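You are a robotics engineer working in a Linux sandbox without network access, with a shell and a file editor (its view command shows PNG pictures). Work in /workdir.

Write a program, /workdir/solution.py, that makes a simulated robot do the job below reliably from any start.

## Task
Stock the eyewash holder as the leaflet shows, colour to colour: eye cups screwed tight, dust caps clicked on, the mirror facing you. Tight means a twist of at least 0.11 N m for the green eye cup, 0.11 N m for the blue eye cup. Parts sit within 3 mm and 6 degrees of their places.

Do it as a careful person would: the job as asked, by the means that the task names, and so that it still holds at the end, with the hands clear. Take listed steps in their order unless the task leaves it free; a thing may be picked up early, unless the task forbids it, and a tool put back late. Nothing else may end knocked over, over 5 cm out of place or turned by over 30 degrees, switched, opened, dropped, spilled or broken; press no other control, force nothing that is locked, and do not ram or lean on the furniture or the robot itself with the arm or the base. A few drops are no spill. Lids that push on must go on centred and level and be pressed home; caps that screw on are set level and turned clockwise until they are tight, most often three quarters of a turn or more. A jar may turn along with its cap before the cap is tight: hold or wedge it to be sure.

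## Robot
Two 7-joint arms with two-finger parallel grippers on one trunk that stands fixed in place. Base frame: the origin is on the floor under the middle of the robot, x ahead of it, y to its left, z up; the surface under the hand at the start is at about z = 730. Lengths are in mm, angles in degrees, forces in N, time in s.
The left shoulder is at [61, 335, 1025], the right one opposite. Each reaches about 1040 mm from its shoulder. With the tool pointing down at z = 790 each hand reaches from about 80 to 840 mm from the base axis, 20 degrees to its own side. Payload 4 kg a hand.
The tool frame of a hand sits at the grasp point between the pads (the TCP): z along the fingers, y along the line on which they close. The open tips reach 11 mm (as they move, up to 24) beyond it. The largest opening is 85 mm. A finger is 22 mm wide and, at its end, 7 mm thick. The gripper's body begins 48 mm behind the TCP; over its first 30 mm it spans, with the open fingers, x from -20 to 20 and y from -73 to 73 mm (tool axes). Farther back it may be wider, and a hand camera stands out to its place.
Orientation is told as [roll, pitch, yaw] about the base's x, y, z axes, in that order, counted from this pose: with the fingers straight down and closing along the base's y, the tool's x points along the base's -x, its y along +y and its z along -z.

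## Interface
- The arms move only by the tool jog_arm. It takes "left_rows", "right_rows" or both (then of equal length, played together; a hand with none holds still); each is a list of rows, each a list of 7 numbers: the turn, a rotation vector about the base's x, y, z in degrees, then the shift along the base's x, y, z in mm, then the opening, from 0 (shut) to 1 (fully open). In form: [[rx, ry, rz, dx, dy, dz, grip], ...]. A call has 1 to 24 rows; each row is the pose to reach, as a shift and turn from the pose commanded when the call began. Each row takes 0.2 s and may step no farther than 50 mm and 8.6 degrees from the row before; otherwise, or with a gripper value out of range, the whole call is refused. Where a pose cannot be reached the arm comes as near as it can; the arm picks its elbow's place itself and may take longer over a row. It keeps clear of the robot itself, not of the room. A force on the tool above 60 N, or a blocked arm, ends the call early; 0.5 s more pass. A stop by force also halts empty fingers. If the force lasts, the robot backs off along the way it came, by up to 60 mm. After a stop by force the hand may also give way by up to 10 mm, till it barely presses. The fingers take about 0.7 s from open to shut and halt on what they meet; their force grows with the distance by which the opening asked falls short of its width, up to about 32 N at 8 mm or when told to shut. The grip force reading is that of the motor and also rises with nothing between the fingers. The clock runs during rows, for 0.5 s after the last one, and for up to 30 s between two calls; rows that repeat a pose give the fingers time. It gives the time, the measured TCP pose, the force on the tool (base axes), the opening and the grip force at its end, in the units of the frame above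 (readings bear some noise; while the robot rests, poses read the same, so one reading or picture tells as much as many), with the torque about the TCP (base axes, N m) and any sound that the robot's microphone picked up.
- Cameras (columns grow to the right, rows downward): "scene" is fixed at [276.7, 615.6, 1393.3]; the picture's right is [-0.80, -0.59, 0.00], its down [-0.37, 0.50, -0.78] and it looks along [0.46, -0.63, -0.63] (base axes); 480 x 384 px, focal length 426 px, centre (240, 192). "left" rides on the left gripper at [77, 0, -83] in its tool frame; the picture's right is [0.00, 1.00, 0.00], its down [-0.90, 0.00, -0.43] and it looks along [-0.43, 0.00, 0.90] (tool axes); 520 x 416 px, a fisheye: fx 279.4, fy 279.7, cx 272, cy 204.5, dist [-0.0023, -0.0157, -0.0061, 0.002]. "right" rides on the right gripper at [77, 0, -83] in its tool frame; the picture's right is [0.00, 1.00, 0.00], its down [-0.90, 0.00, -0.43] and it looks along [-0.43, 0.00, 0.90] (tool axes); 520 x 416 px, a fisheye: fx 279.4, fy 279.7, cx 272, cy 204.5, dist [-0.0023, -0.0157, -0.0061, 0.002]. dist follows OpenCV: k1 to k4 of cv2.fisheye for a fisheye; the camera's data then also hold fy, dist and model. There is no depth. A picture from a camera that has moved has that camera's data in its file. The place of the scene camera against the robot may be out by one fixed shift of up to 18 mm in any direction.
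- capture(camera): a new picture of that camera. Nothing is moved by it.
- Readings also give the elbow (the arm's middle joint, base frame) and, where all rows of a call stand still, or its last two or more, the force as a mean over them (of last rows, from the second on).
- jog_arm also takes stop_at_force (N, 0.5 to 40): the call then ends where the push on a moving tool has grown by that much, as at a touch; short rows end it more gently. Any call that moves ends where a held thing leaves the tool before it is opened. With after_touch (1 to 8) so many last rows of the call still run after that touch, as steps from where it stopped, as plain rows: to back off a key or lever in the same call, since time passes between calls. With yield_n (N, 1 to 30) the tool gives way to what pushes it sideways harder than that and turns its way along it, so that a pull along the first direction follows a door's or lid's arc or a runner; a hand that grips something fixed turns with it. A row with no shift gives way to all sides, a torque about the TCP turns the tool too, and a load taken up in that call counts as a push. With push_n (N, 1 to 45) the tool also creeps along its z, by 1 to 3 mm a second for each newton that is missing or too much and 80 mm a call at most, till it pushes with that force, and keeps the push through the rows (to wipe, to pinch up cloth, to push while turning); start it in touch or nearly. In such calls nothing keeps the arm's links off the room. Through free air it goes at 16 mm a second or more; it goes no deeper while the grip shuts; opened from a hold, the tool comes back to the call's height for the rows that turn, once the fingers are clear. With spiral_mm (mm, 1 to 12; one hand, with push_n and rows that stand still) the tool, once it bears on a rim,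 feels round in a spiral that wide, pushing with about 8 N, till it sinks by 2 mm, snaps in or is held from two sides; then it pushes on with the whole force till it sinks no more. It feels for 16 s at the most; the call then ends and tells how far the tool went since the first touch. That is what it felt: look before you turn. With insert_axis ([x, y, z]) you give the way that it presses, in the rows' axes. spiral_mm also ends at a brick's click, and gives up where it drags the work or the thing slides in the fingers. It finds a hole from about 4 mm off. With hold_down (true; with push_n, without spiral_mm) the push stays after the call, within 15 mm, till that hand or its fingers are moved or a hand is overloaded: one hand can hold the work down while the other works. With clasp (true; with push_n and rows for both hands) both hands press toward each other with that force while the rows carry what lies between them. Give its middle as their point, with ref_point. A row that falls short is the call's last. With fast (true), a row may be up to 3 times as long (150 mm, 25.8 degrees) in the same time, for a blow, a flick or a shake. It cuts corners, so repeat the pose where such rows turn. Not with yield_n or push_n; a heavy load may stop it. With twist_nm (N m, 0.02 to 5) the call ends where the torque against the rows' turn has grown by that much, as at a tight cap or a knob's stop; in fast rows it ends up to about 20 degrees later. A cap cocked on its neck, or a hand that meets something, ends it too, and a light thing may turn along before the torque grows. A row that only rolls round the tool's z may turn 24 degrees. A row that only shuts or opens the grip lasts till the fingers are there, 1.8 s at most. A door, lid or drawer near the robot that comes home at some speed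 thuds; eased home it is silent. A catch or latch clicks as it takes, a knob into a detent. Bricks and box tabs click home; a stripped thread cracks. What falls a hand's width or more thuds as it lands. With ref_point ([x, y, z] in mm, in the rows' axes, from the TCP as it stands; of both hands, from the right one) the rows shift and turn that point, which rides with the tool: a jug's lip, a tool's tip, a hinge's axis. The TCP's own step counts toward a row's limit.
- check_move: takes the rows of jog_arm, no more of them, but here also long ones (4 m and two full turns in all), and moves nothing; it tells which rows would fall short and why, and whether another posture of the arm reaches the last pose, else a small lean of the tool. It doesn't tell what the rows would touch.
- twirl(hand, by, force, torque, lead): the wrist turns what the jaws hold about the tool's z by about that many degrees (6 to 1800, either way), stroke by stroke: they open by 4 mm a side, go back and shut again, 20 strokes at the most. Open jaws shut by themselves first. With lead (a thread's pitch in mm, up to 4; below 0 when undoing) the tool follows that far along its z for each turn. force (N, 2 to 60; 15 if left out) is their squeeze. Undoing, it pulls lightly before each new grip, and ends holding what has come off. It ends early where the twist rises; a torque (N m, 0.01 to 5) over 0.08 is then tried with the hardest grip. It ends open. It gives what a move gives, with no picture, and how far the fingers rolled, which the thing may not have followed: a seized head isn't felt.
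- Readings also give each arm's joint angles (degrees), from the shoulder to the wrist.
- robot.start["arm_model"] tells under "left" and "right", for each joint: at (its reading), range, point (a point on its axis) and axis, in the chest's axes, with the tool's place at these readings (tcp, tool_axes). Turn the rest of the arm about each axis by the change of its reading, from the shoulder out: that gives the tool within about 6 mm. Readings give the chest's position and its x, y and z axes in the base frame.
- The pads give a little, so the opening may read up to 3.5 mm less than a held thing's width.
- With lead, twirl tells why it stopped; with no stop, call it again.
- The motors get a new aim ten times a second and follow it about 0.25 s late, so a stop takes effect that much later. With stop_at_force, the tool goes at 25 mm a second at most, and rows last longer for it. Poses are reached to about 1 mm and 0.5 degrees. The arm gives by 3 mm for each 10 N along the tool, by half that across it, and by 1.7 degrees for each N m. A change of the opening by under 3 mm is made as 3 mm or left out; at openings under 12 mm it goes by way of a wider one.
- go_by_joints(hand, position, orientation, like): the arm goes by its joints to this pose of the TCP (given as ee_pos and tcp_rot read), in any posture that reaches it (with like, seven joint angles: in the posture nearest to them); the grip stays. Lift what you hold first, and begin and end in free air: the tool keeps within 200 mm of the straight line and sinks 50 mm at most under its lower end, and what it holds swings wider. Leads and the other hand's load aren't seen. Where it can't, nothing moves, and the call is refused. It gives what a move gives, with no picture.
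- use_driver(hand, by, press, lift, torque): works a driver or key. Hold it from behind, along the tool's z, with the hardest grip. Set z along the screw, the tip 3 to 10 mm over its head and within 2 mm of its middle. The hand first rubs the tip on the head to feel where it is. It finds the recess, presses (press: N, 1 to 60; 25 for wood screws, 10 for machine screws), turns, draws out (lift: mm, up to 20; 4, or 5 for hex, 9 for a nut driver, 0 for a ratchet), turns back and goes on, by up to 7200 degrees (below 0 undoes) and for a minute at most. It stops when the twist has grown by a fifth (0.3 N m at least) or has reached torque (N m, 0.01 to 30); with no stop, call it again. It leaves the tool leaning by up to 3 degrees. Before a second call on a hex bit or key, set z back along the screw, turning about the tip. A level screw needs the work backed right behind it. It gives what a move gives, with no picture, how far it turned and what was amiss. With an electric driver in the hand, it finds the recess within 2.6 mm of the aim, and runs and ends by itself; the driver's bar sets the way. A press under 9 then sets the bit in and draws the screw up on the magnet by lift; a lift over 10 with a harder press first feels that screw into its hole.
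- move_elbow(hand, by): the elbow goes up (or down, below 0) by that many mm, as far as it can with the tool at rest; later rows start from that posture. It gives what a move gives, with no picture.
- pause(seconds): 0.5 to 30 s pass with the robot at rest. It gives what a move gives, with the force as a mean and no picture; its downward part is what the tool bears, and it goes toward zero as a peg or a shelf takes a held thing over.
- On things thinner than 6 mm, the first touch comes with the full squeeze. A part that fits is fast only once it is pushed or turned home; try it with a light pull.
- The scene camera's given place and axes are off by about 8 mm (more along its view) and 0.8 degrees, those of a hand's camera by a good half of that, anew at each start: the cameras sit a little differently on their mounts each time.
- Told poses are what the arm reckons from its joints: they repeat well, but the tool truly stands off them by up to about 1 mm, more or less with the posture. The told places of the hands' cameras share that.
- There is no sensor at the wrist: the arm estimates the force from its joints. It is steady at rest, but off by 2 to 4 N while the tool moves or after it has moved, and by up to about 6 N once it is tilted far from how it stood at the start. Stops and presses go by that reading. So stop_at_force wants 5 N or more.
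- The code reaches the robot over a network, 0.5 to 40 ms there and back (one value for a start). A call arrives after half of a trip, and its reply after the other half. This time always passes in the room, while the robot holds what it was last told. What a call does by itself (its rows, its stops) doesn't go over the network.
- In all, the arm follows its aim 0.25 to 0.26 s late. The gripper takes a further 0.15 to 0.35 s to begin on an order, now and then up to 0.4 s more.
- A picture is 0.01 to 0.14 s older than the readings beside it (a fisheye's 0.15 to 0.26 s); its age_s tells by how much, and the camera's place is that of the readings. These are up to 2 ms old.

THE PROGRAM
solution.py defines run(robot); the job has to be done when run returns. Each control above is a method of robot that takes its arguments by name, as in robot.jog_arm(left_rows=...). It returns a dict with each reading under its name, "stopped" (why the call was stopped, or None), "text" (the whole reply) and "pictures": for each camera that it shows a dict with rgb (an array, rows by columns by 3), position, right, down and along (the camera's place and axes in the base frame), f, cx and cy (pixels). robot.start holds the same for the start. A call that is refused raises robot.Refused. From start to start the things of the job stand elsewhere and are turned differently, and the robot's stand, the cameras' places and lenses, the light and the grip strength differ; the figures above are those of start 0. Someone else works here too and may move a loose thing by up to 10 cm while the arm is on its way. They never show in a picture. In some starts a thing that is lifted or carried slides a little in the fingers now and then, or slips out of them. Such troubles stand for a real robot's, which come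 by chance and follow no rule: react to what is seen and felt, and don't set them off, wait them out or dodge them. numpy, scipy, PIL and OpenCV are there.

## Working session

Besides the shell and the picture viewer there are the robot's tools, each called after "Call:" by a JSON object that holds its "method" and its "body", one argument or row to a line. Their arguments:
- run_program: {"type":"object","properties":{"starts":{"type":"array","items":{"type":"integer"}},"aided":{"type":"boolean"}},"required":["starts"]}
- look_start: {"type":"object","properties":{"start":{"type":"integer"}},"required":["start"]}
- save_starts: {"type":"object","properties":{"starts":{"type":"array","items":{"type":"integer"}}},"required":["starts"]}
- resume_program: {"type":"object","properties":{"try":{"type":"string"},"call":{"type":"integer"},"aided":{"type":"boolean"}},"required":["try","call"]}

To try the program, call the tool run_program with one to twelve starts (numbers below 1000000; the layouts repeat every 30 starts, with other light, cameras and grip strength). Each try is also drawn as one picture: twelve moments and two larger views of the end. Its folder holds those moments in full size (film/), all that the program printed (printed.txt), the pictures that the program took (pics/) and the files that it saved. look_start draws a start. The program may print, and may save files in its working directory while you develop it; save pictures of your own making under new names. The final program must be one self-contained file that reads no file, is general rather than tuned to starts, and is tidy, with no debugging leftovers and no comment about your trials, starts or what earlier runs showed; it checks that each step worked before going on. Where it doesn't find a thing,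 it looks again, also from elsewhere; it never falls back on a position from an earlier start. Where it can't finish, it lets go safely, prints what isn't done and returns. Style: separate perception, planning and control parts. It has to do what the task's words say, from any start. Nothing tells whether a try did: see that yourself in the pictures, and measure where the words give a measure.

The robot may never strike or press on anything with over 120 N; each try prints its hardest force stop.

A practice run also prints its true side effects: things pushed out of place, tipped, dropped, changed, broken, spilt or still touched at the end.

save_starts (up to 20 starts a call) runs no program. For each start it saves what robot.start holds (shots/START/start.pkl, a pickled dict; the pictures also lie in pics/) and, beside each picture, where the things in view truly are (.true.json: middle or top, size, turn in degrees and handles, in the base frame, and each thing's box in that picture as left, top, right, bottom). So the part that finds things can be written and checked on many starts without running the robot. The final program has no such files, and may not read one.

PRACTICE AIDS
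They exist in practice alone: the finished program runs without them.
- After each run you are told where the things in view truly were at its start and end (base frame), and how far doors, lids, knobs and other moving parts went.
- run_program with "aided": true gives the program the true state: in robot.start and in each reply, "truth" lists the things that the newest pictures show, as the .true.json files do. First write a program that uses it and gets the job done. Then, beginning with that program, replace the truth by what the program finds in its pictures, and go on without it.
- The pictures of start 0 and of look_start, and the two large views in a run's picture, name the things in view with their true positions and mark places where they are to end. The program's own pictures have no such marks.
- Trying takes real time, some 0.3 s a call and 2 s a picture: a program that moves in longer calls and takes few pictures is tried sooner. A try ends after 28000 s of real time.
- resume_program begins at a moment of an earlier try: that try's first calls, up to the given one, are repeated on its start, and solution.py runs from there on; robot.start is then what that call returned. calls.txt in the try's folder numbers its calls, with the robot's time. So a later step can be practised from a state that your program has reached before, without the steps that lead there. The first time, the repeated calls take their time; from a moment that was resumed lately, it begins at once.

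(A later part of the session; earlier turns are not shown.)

View /workdir/tmp/scenes0.png

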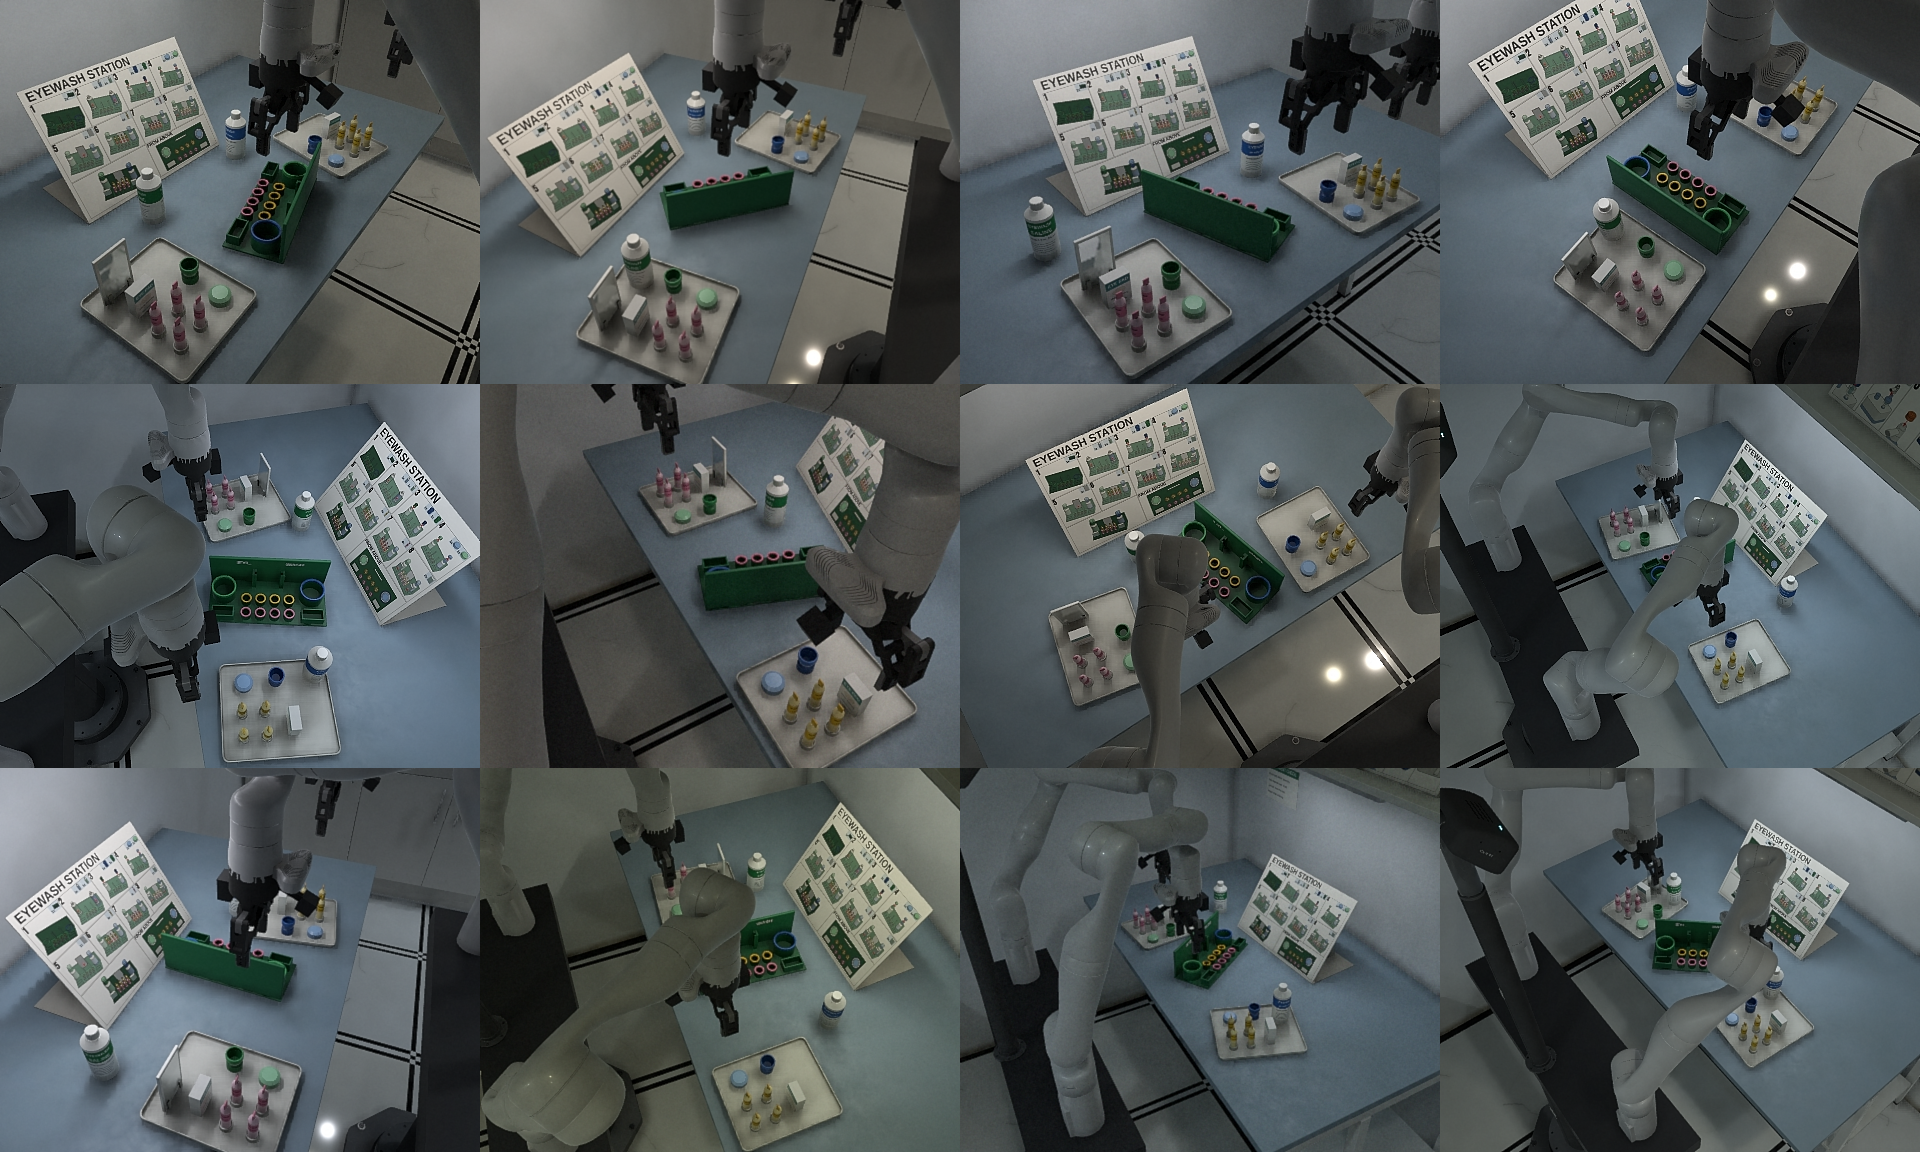

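```bash
cd /workdir; cat > tmp/lib0.py <<'E'
import numpy as np, cv2, pickle, math
from scipy.spatial.transform import Rotation as Rot
R0=np.array([[-1,0,0],[0,1,0],[0,0,-1.]])
def rpy2R(r): return Rot.from_euler('xyz',r,degrees=True).as_matrix()
class Arm:
    def __init__(s,robot):
        s.r=robot; s.last=robot.start
        s.g={h:min(1,robot.start[h+'_grip_width']/85.) for h in('left','right')}
    def pose(s,h):
        return np.array(s.last[h+'_ee_pos'],float), rpy2R(s.last[h+'_tcp_rot'])
    def move(s,h,p,rpy=None,g=None,step=45,astep=8,**kw):
        if g is not None: s.g[h]=g
        for _ in range(5):
            p0,Ra=s.pose(h)
            Rb=Ra if rpy is None else rpy2R(rpy)
            rv=Rot.from_matrix(Rb@Ra.T).as_rotvec(degrees=True)
            d=np.array(p,float)-p0
            n=max(1,math.ceil(np.linalg.norm(d)/step),math.ceil(np.linalg.norm(rv)/astep))
            m=min(n,24)
            rows=[[*map(float,rv*(i+1)/n),*map(float,d*(i+1)/n),s.g[h]] for i in range(m)]
            s.last=s.r.jog_arm(**{h+'_rows':rows},**kw)
            if s.last['stopped']: print('stopped',s.last['stopped'])
            if m==n or s.last['stopped']: break
        return s.last
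    def shot(s,c,name):
        r=s.r.capture(camera=c)
        p=r['pictures'][c]
        pickle.dump(p,open(name+'.pkl','wb'))
        return p
E
cat tmp/lib0.py > solution.py; cat >> solution.py <<'E'
def run(robot):
    a=Arm(robot)
    r=a.move('left',[600,80,1050],[0,-30,0])
    print(r['text']); print(r.keys(), r['pictures'].keys())
    a.shot('left','l0')
    k=1
    for p,rp in [([750,20,1050],[0,-30,0]),([850,20,1020],[0,-30,0]),([850,120,1020],[0,-30,0]),([850,-80,1020],[0,-30,0])]:
        r=a.move('left',p,rp); print(r['left_ee_pos'],r['left_tcp_rot'],r['time'])
        a.shot('left','l%d'%k);k+=1
    a.move('left',[600,80,1050],[0,0,0])
E
```

```text
(no output)
```

Call:
{"method": "run_program", "body": {
  "starts": [0]
}}

```text
start 0: the program ran to its end; ended at 9 s after 11 calls; force stops 0; side effects: none; picture: runs/004_start0/film.png
truly, at the start (base frame, mm): eyewash holder middle [633.0, -18.0, 786.0], turned 106.0 degrees; green eyewash bottle middle [834.0, 162.0, 795.0], turned 68.0 degrees; pink pod middle [569.0, 313.0, 775.0], turned -89.0 degrees; pink pod middle [568.0, 363.0, 775.0], turned -89.0 degrees; pink pod middle [619.0, 314.0, 775.0], turned -89.0 degrees; pink pod middle [618.0, 364.0, 775.0], turned -89.0 degrees; eye pad pack middle [676.0, 343.0, 765.0], turned -89.0 degrees; blue eyewash bottle middle [838.0, -145.0, 795.0], turned -111.0 degrees; yellow pod middle [582.0, -332.0, 775.0], turned -102.0 degrees; yellow pod middle [571.0, -381.0, 775.0], turned -102.0 degrees; yellow pod middle [630.0, -343.0, 775.0], turned -102.0 degrees; yellow pod middle [620.0, -392.0, 775.0], turned -102.0 degrees; eye pad pack middle [681.0, -383.0, 765.0], turned -102.0 degrees; mirror middle [732.0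, 350.0, 793.0], turned -89.0 degrees; green eye cup middle [652.0, 245.0, 755.0], turned -89.0 degrees; green dust cap middle [578.0, 247.0, 743.0], turned -89.0 degrees
truly, at the end (base frame, mm): eyewash holder middle [633.0, -18.0, 786.0], turned 106.0 degrees; green eyewash bottle middle [834.0, 162.0, 795.0], turned 68.0 degrees; pink pod middle [569.0, 313.0, 775.0], turned -89.0 degrees; pink pod middle [568.0, 363.0, 775.0], turned -89.0 degrees; pink pod middle [619.0, 314.0, 775.0], turned -89.0 degrees; pink pod middle [618.0, 364.0, 775.0], turned -89.0 degrees; eye pad pack middle [676.0, 343.0, 765.0], turned -89.0 degrees; blue eyewash bottle middle [838.0, -145.0, 795.0], turned -111.0 degrees; yellow pod middle [582.0, -332.0, 775.0], turned -102.0 degrees; yellow pod middle [571.0, -381.0, 775.0], turned -102.0 degrees; yellow pod middle [630.0, -343.0, 775.0], turned -102.0 degrees; yellow pod middle [620.0, -392.0, 775.0], turned -102.0 degrees; eye pad pack middle [681.0, -383.0, 765.0], turned -102.0 degrees; mirror middle [732.0, 350.0, 793.0], turned -89.0 degrees; green eye cup middle [652.0, 245.0, 755.0], turned -89.0 degrees; green dust cap middle [578.0, 247.0, 743.0], turned -89.0 degrees
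time: 1.3
left_ee_pos: [600.5, 80.4, 1049.7]
left_tcp_rot: [0.0, -30.0, -0.2]
left_force: [0.5, 0.3, 0.9]
left_wrist_torque: [-0.07, -0.11, 0.08]
left_grip_width: 85.1
left_grip_force: 0.0
left_joint angles: [14.8, 24.8, -27.0, 84.8, 36.7, 53.0, 125.4]
left_elbow: [229.9, 291.0, 1408.1]
right_ee_pos: [521.9, -333.7, 999.9]
right_tcp_rot: [-0.1, 0.0, 0.0]
right_force: [-0.1, 0.3, 0.0]
right_wrist_torque: [-0.05, 0.03, 0.0]
right_grip_width: 85.1
right_grip_force: 0.0
right_joint angles: [36.6, 31.4, 60.4, 87.4, -27.6, 77.4, -153.7]
right_elbow: [245.1, -203.2, 1381.0]
left joints allow a turn about the tool's z of: [60.0, -360.0]
chest position: [-0.1, -0.2, 1024.8]
chest axes: [[1.0, 0.0, 0.0], [0.0, 1.0, 0.0], [0.0, 0.0, 1.0]]
dict_keys(['stopped', 'text', 'time', 'left_ee_pos', 'left_tcp_rot', 'left_force', 'left_wrist_torque', 'left_grip_width', 'left_grip_force', 'left_joint angles', 'left_elbow', 'right_ee_pos', 'right_tcp_rot', 'right_force', 'right_wrist_torque', 'right_grip_width', 'right_grip_force', 'right_joint angles', 'right_elbow', "left joints allow a turn about the tool's z of", 'chest position', 'chest axes', 'pictures']) dict_keys([])
[749.8, 19.5, 1049.5] [0.5, -29.7, 0.1] 2.7
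[827.6, 20.5, 1026.7] [-0.5, -30.4, 0.0] 4.3
[849.1, 118.4, 1018.6] [-0.1, -30.1, 0.0] 5.6
[848.1, 62.2, 1020.0] [0.1, -30.3, 0.1] 7.1
```

```bash
cd /workdir; ls -R runs/004_start0; cat runs/004_start0/calls.txt; python -c "
import cv2,numpy as np,pickle
ims=[pickle.load(open(f'runs/004_start0/l{k}.pkl','rb'))['rgb'][::-1,::-1,::-1] for k in range(5)]
cv2.imwrite('tmp/a.png',cv2.resize(np.vstack([np.hstack(ims[1:3]),np.hstack(ims[3:5])]),None,fx=1.7,fy=1.7,interpolation=cv2.INTER_CUBIC))"
```

```text
runs/004_start0:
calls.txt
film
film.png
l0.pkl
l1.pkl
l2.pkl
l3.pkl
l4.pkl
pics
printed.txt
solution.py

runs/004_start0/film:
00_0s.png
01_0s.png
02_0s.png
03_6s.png
04_6s.png
05_6s.png
06_6s.png
07_6s.png
08_6s.png
09_9s.png
10_9s.png
11_9s.png

runs/004_start0/pics:
000_left.json
000_left.png
000_right.json
000_right.png
000_scene.json
000_scene.png
002_left.json
002_left.png
004_left.json
004_left.png
006_left.json
006_left.png
009_left.json
009_left.png
011_left.json
011_left.png
1 1.3 s jog_arm
2 1.3 s capture
3 2.7 s jog_arm
4 2.7 s capture
5 4.3 s jog_arm
6 4.3 s capture
7 5.6 s jog_arm
8 5.6 s capture
9 7.1 s jog_arm
10 7.1 s capture
11 9.3 s jog_arm
```

View /workdir/tmp/a.png

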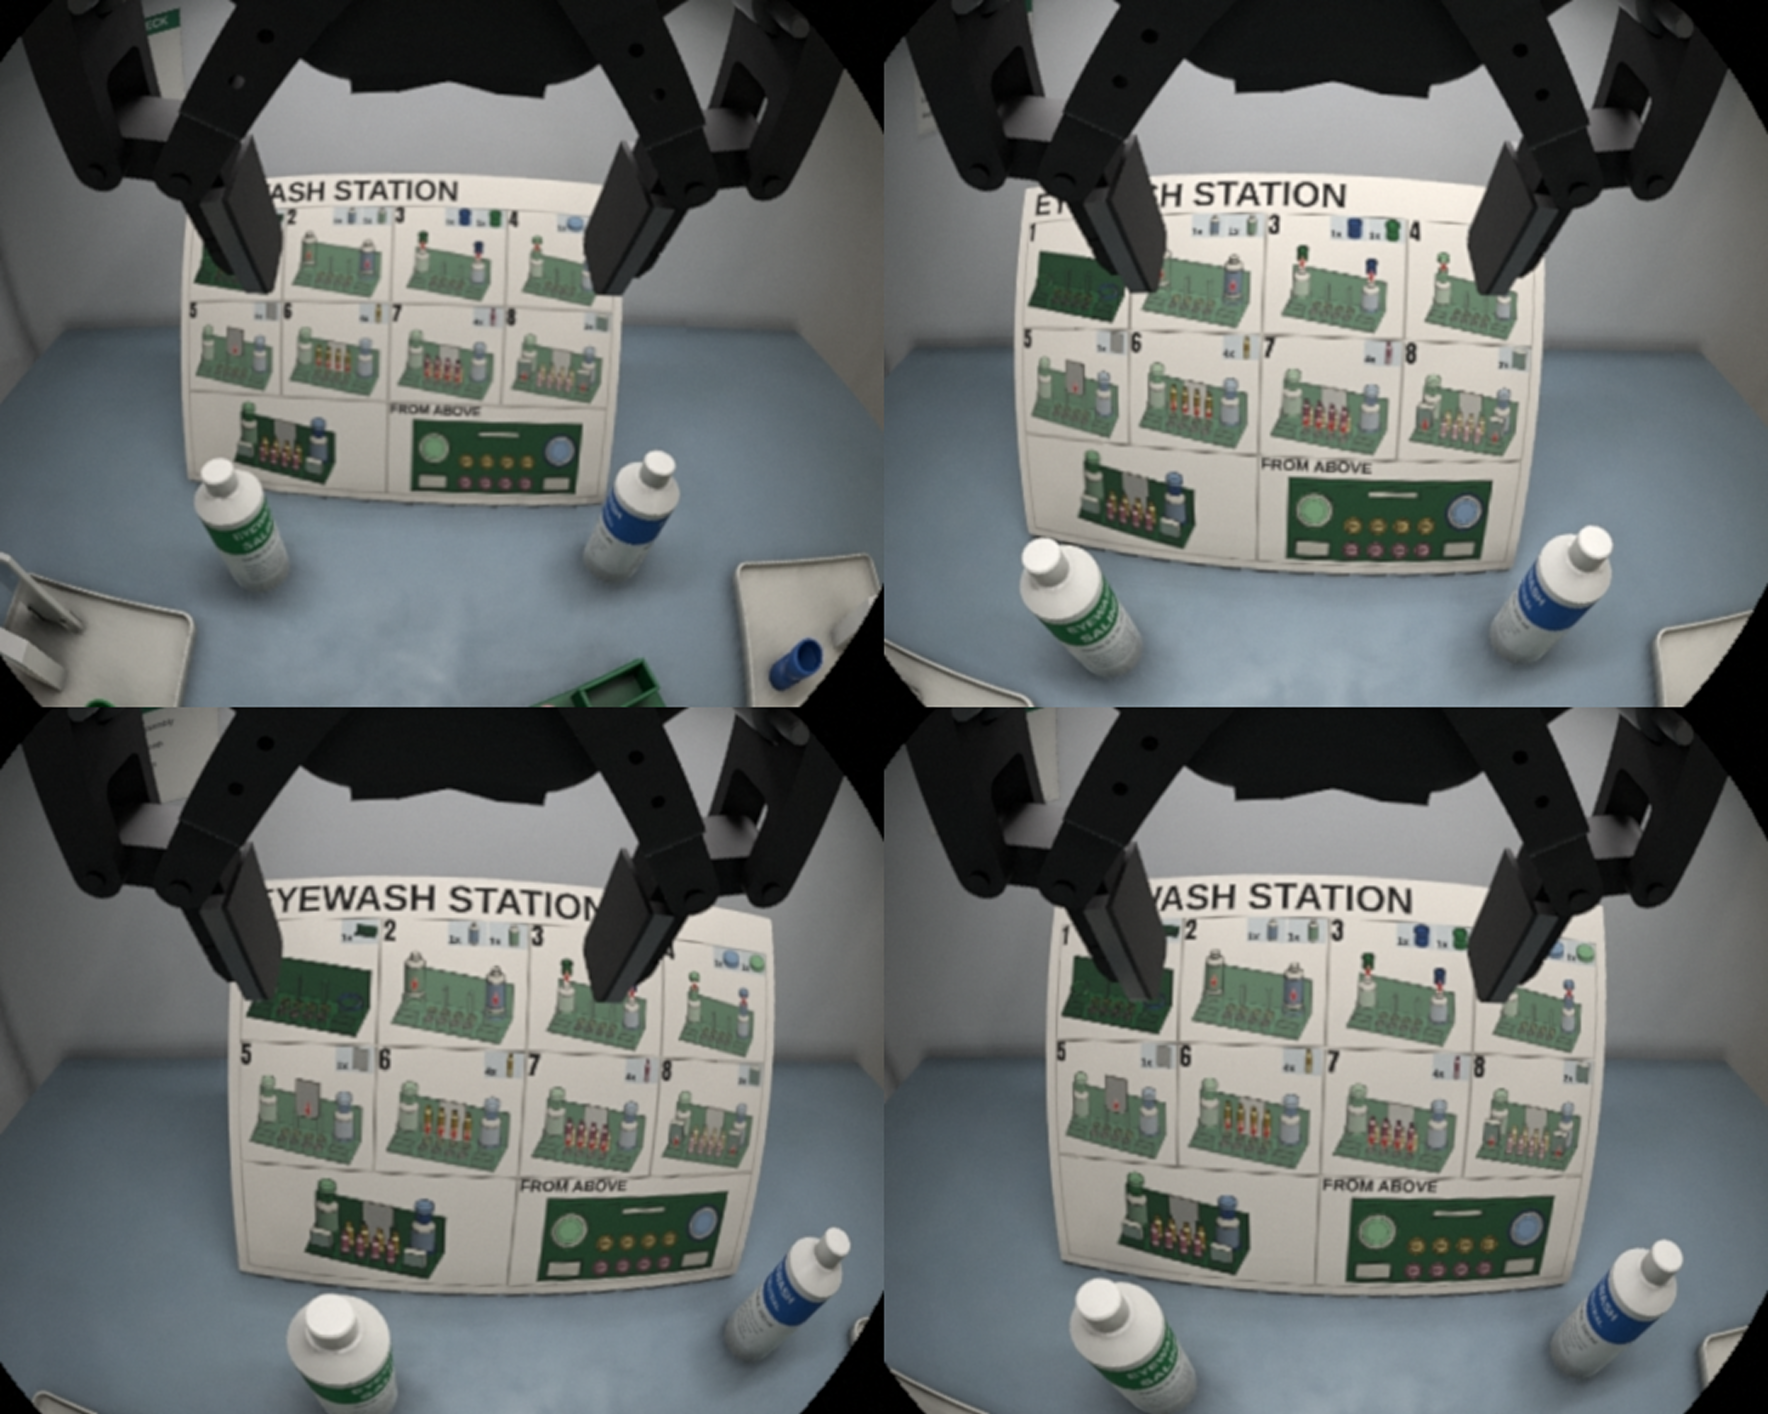

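View /workdir/runs/004_start0/film.png

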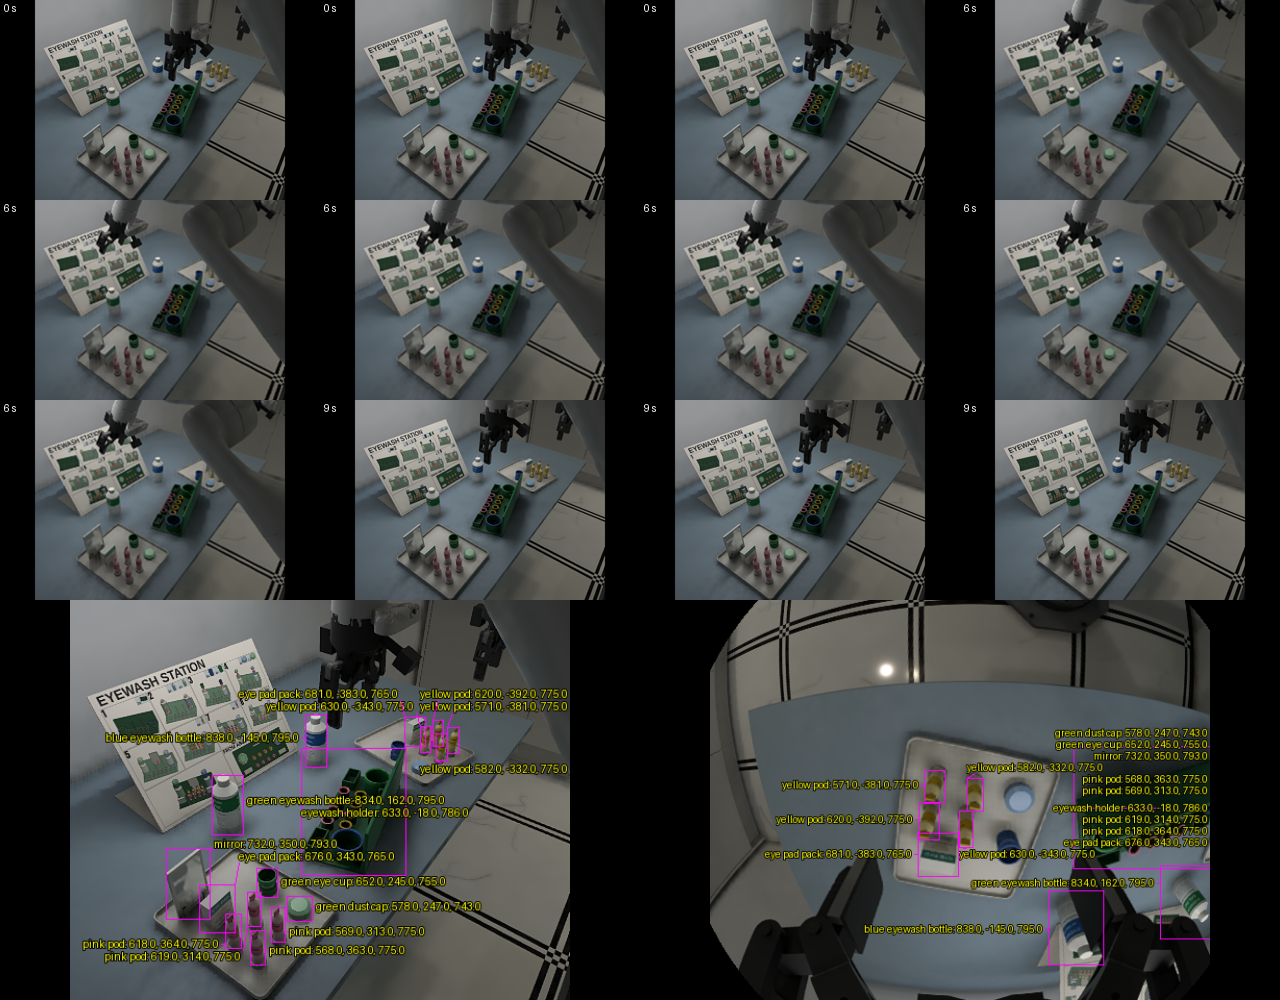

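```bash
cd /workdir; cat tmp/lib0.py > solution.py; cat >> solution.py <<'E'
def run(robot):
    a=Arm(robot)
    a.move('right',[450,-400,1050],[0,0,0])
    k=0
    for p,rp in [([750,80,1050],[0,-30,0]),([900,120,1020],[0,-45,0]),([940,120,980],[0,-45,0]),([940,-20,980],[0,-45,-15]),([920,100,900],[0,-45,0]),([920,-20,900],[0,-45,-15]),([750,80,1050],[0,-30,0]),
        ([600,0,950],[0,0,0]),([600,0,880],[0,0,0]),([600,90,880],[0,0,0]),([600,-100,880],[0,0,0]),([640,0,920],[0,25,0]),([520,0,900],[0,-20,0]),([480,0,850],[0,-35,0]),([520,90,900],[0,-20,0]),([520,-100,900],[0,-20,0]),
        ([600,100,950],[0,0,0]),([600,240,900],[0,0,0]),([640,236,830],[0,0,0]),([580,236,830],[0,0,0]),([560,340,900],[0,0,0]),([500,340,850],[0,-30,0]),([680,340,920],[0,0,0]),([680,340,920],[0,0,60]),([680,340,920],[0,0,0])]:
        r=a.move('left',p,rp); print(k,r['left_ee_pos'],r['left_tcp_rot'],r['time'])
        a.shot('left','l%d'%k);k+=1
    a.move('left',[600,80,1050],[0,0,0])
E
python - <<'E'
import cv2,numpy as np,pickle
d=pickle.load(open('/workdir/shots/19/start.pkl','rb'))
cv2.imwrite('/workdir/tmp/a.png',np.hstack([cv2.resize(d['pictures'][c]['rgb'][:,:,::-1],(650,520)) for c in('scene','left','right')]))
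E
```

```text
(no output)
```

View /workdir/tmp/a.png

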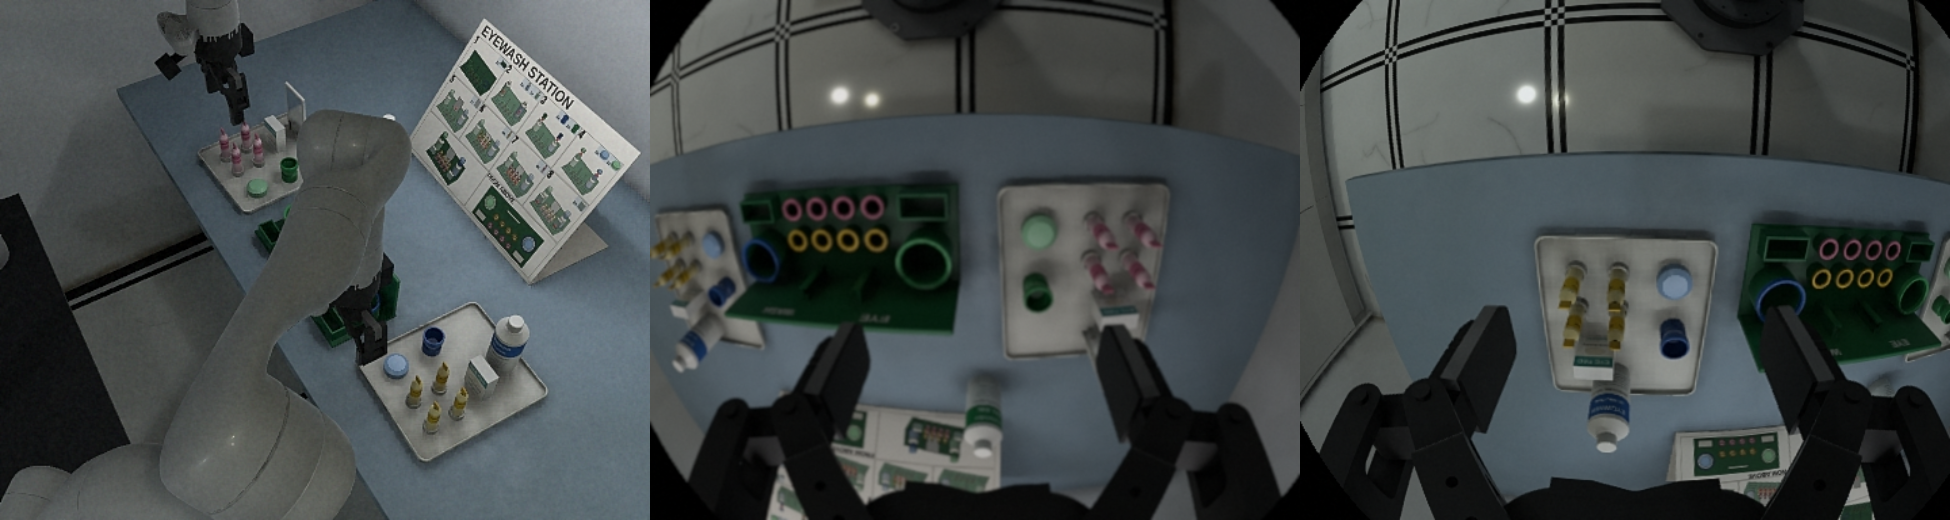

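```bash
cd /workdir; cat tmp/lib0.py > solution.py; cat >> solution.py <<'E'
def run(robot):
    a=Arm(robot)
    a.move('left',[450,400,1050],[0,0,0])
    k=0
    for p,rp in [([750,-80,1050],[0,-30,0]),([900,-100,1020],[0,-45,10]),([940,-100,980],[0,-45,10]),([930,40,980],[0,-45,20]),([900,-100,900],[0,-45,10]),([900,0,900],[0,-45,20]),([750,-80,1050],[0,-30,0]),
        ([620,0,950],[0,0,0]),([620,0,880],[0,0,0]),([620,90,880],[0,0,0]),([620,-100,880],[0,0,0]),([640,0,920],[0,25,0]),([520,0,900],[0,-20,0]),([480,0,850],[0,-35,0]),([520,90,900],[0,-20,0]),([520,-100,900],[0,-20,0]),
        ([600,-100,950],[0,0,0]),([600,-240,900],[0,0,0]),([660,-236,830],[0,0,0]),([590,-236,830],[0,0,0]),([580,-330,900],[0,0,0]),([500,-340,850],[0,-30,0]),([680,-340,920],[0,0,0]),([680,-340,920],[0,0,-60]),([680,-340,920],[0,0,0]),([500,-240,790],[0,-45,0]),([500,-340,790],[0,-45,0])]:
        r=a.move('right',p,rp); print(k,r['right_ee_pos'],r['right_tcp_rot'],r['time'])
        a.shot('right','r%d'%k);k+=1
    a.move('right',[450,-400,1050],[0,0,0])
    k=0
    for p,rp in [([620,240,900],[0,0,0]),([690,340,920],[0,0,0]),([740,340,920],[0,0,0]),([740,340,920],[0,0,60]),([740,340,920],[0,0,0]),([620,340,900],[0,-30,0]),([740,170,880],[0,-40,0]),([740,170,800],[0,-50,0]),([600,170,950],[0,0,0])]:
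        r=a.move('left',p,rp); print(k,r['left_ee_pos'],r['left_tcp_rot'],r['time'])
        a.shot('left','l%d'%k);k+=1
E
cat > tmp/m.py <<'E'
import sys,cv2,numpy as np,pickle
# usage: m.py out scale cols flip files...
out,sc,cols,flip=sys.argv[1],float(sys.argv[2]),int(sys.argv[3]),int(sys.argv[4])
ims=[]
for f in sys.argv[5:]:
    im=pickle.load(open(f,'rb'))['rgb'][:,:,::-1] if f.endswith('pkl') else cv2.imread(f)
    if flip&1: im=im[::-1,::-1]
    if flip&2: im=(255*(im/255.)**0.6).astype(np.uint8)
    im=cv2.resize(np.ascontiguousarray(im),(int(520*sc),int(416*sc)),interpolation=cv2.INTER_CUBIC)
    cv2.putText(im,f.split('/')[-1],(5,15),0,0.5,(0,255,255),1)
    ims.append(im)
while len(ims)%cols: ims.append(ims[0]*0)
cv2.imwrite(out,np.vstack([np.hstack(ims[i:i+cols]) for i in range(0,len(ims),cols)]))
E
```

```text
(no output)
```

Call:
{"method": "run_program", "body": {
  "starts": [19]
}}

```text
start 19: the program ran to its end; ended at 74 s after 74 calls; force stops 0; side effects: none; picture: runs/005_start19/film.png
truly, at the start (base frame, mm): eyewash holder middle [590.0, -9.0, 786.0], turned -91.0 degrees; green eyewash bottle middle [845.0, 168.0, 795.0], turned 154.0 degrees; pink pod middle [570.0, 300.0, 775.0], turned -87.0 degrees; pink pod middle [567.0, 350.0, 775.0], turned -87.0 degrees; pink pod middle [620.0, 303.0, 775.0], turned -87.0 degrees; pink pod middle [617.0, 352.0, 775.0], turned -87.0 degrees; eye pad pack middle [676.0, 334.0, 765.0], turned -87.0 degrees; blue eyewash bottle middle [753.0, -325.0, 799.0], turned -1.0 degrees; yellow pod middle [585.0, -311.0, 775.0], turned -92.0 degrees; yellow pod middle [583.0, -361.0, 775.0], turned -92.0 degrees; yellow pod middle [635.0, -313.0, 775.0], turned -92.0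 degrees; yellow pod middle [633.0, -363.0, 775.0], turned -92.0 degrees; eye pad pack middle [692.0, -342.0, 765.0], turned -92.0 degrees; mirror middle [732.0, 342.0, 793.0], turned -87.0 degrees; green eye cup middle [655.0, 234.0, 755.0], turned -87.0 degrees; green dust cap middle [581.0, 234.0, 743.0], turned -87.0 degrees
truly, at the end (base frame, mm): eyewash holder middle [590.0, -9.0, 786.0], turned -91.0 degrees; green eyewash bottle middle [845.0, 168.0, 795.0], turned 154.0 degrees; pink pod middle [570.0, 300.0, 775.0], turned -87.0 degrees; pink pod middle [567.0, 350.0, 775.0], turned -87.0 degrees; pink pod middle [620.0, 303.0, 775.0], turned -87.0 degrees; pink pod middle [617.0, 352.0, 775.0], turned -87.0 degrees; eye pad pack middle [676.0, 334.0, 765.0], turned -87.0 degrees; blue eyewash bottle middle [753.0, -325.0, 799.0], turned -1.0 degrees; yellow pod middle [585.0, -311.0, 775.0], turned -92.0 degrees; yellow pod middle [583.0, -361.0, 775.0], turned -92.0 degrees; yellow pod middle [635.0, -313.0, 775.0], turned -92.0 degrees; yellow pod middle [633.0, -363.0, 775.0], turned -92.0 degrees; eye pad pack middle [692.0, -342.0, 765.0], turned -92.0 degrees; mirror middle [732.0, 342.0, 793.0], turned -87.0 degrees; green eye cup middle [655.0, 234.0, 755.0], turned -87.0 degrees; green dust cap middle [581.0, 234.0, 743.0], turned -87.0 degrees
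0 [750.1, -80.0, 1050.6] [-0.1, -29.8, -0.1] 4.0
1 [900.0, -99.2, 1019.8] [0.0, -45.0, 10.3] 5.4
2 [940.0, -100.9, 979.9] [0.0, -45.1, 9.7] 6.3
3 [929.3, 16.2, 979.0] [0.4, -45.6, 17.9] 11.7
4 [900.5, -100.8, 900.7] [-0.1, -45.0, 10.1] 13.7
5 [898.3, 1.6, 899.1] [0.0, -45.0, 19.8] 14.9
6 [750.7, -81.9, 1051.4] [0.5, -30.3, -0.1] 16.8
7 [620.3, 1.0, 949.4] [-0.2, 0.3, 0.1] 18.5
8 [620.8, -0.4, 879.9] [-0.2, 0.0, 0.1] 19.4
9 [618.9, 90.0, 878.8] [0.2, 0.1, 0.0] 20.8
10 [619.8, -100.1, 881.5] [0.4, -0.2, 0.0] 22.3
11 [631.7, -42.1, 903.7] [-0.2, 14.5, -0.1] 24.4
12 [520.5, 0.5, 899.9] [-0.2, -19.9, 0.2] 26.8
13 [479.9, 0.2, 850.1] [0.3, -34.9, -0.3] 28.1
14 [520.3, 89.8, 900.0] [-0.2, -19.9, -0.2] 29.3
15 [519.8, -100.4, 899.7] [0.2, -20.3, 0.4] 30.9
16 [599.5, -99.0, 950.4] [0.0, 0.1, -0.2] 32.2
17 [600.2, -240.5, 899.6] [0.1, 0.0, 0.0] 33.5
18 [660.8, -236.2, 829.8] [-0.1, 0.1, -0.1] 34.7
19 [589.1, -236.0, 830.3] [-0.1, -0.1, -0.1] 35.8
20 [580.6, -330.2, 900.0] [-0.1, -0.1, -0.1] 37.1
21 [499.3, -339.8, 849.6] [-0.3, -29.8, 0.5] 39.2
22 [680.2, -339.6, 920.4] [0.2, -0.2, 0.1] 41.9
23 [680.3, -340.4, 920.0] [0.0, 0.2, -60.4] 44.0
24 [679.8, -340.2, 919.9] [-0.2, -0.1, 0.2] 46.1
25 [499.8, -239.3, 790.1] [0.0, -45.1, 0.1] 50.5
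26 [502.0, -261.4, 789.9] [0.0, -44.7, 0.1] 52.6
0 [620.6, 239.5, 899.3] [0.1, 0.2, 0.0] 56.8
1 [689.1, 340.7, 920.4] [-0.3, 0.1, 0.0] 57.9
2 [740.4, 339.5, 920.4] [0.2, -0.2, -0.1] 58.9
3 [739.9, 340.6, 919.9] [0.0, -0.1, 60.2] 61.0
4 [739.7, 339.2, 919.3] [-0.2, -0.1, -0.3] 63.2
5 [620.1, 340.6, 900.4] [0.1, -30.0, 0.4] 65.4
6 [740.5, 170.6, 880.3] [0.1, -40.0, -0.3] 67.7
7 [739.1, 169.6, 799.4] [0.0, -50.1, 0.0] 70.0
8 [601.0, 170.5, 949.5] [-0.1, 0.0, 0.0] 73.5
```

```bash
cd /workdir; D=runs/005_start19; python tmp/m.py tmp/a.png 1.9 2 1 $D/r{2,3,4,5}.pkl; python tmp/m.py tmp/b.png 1.9 2 3 $D/r{8,9,10,13}.pkl
```

```text
(no output)
```

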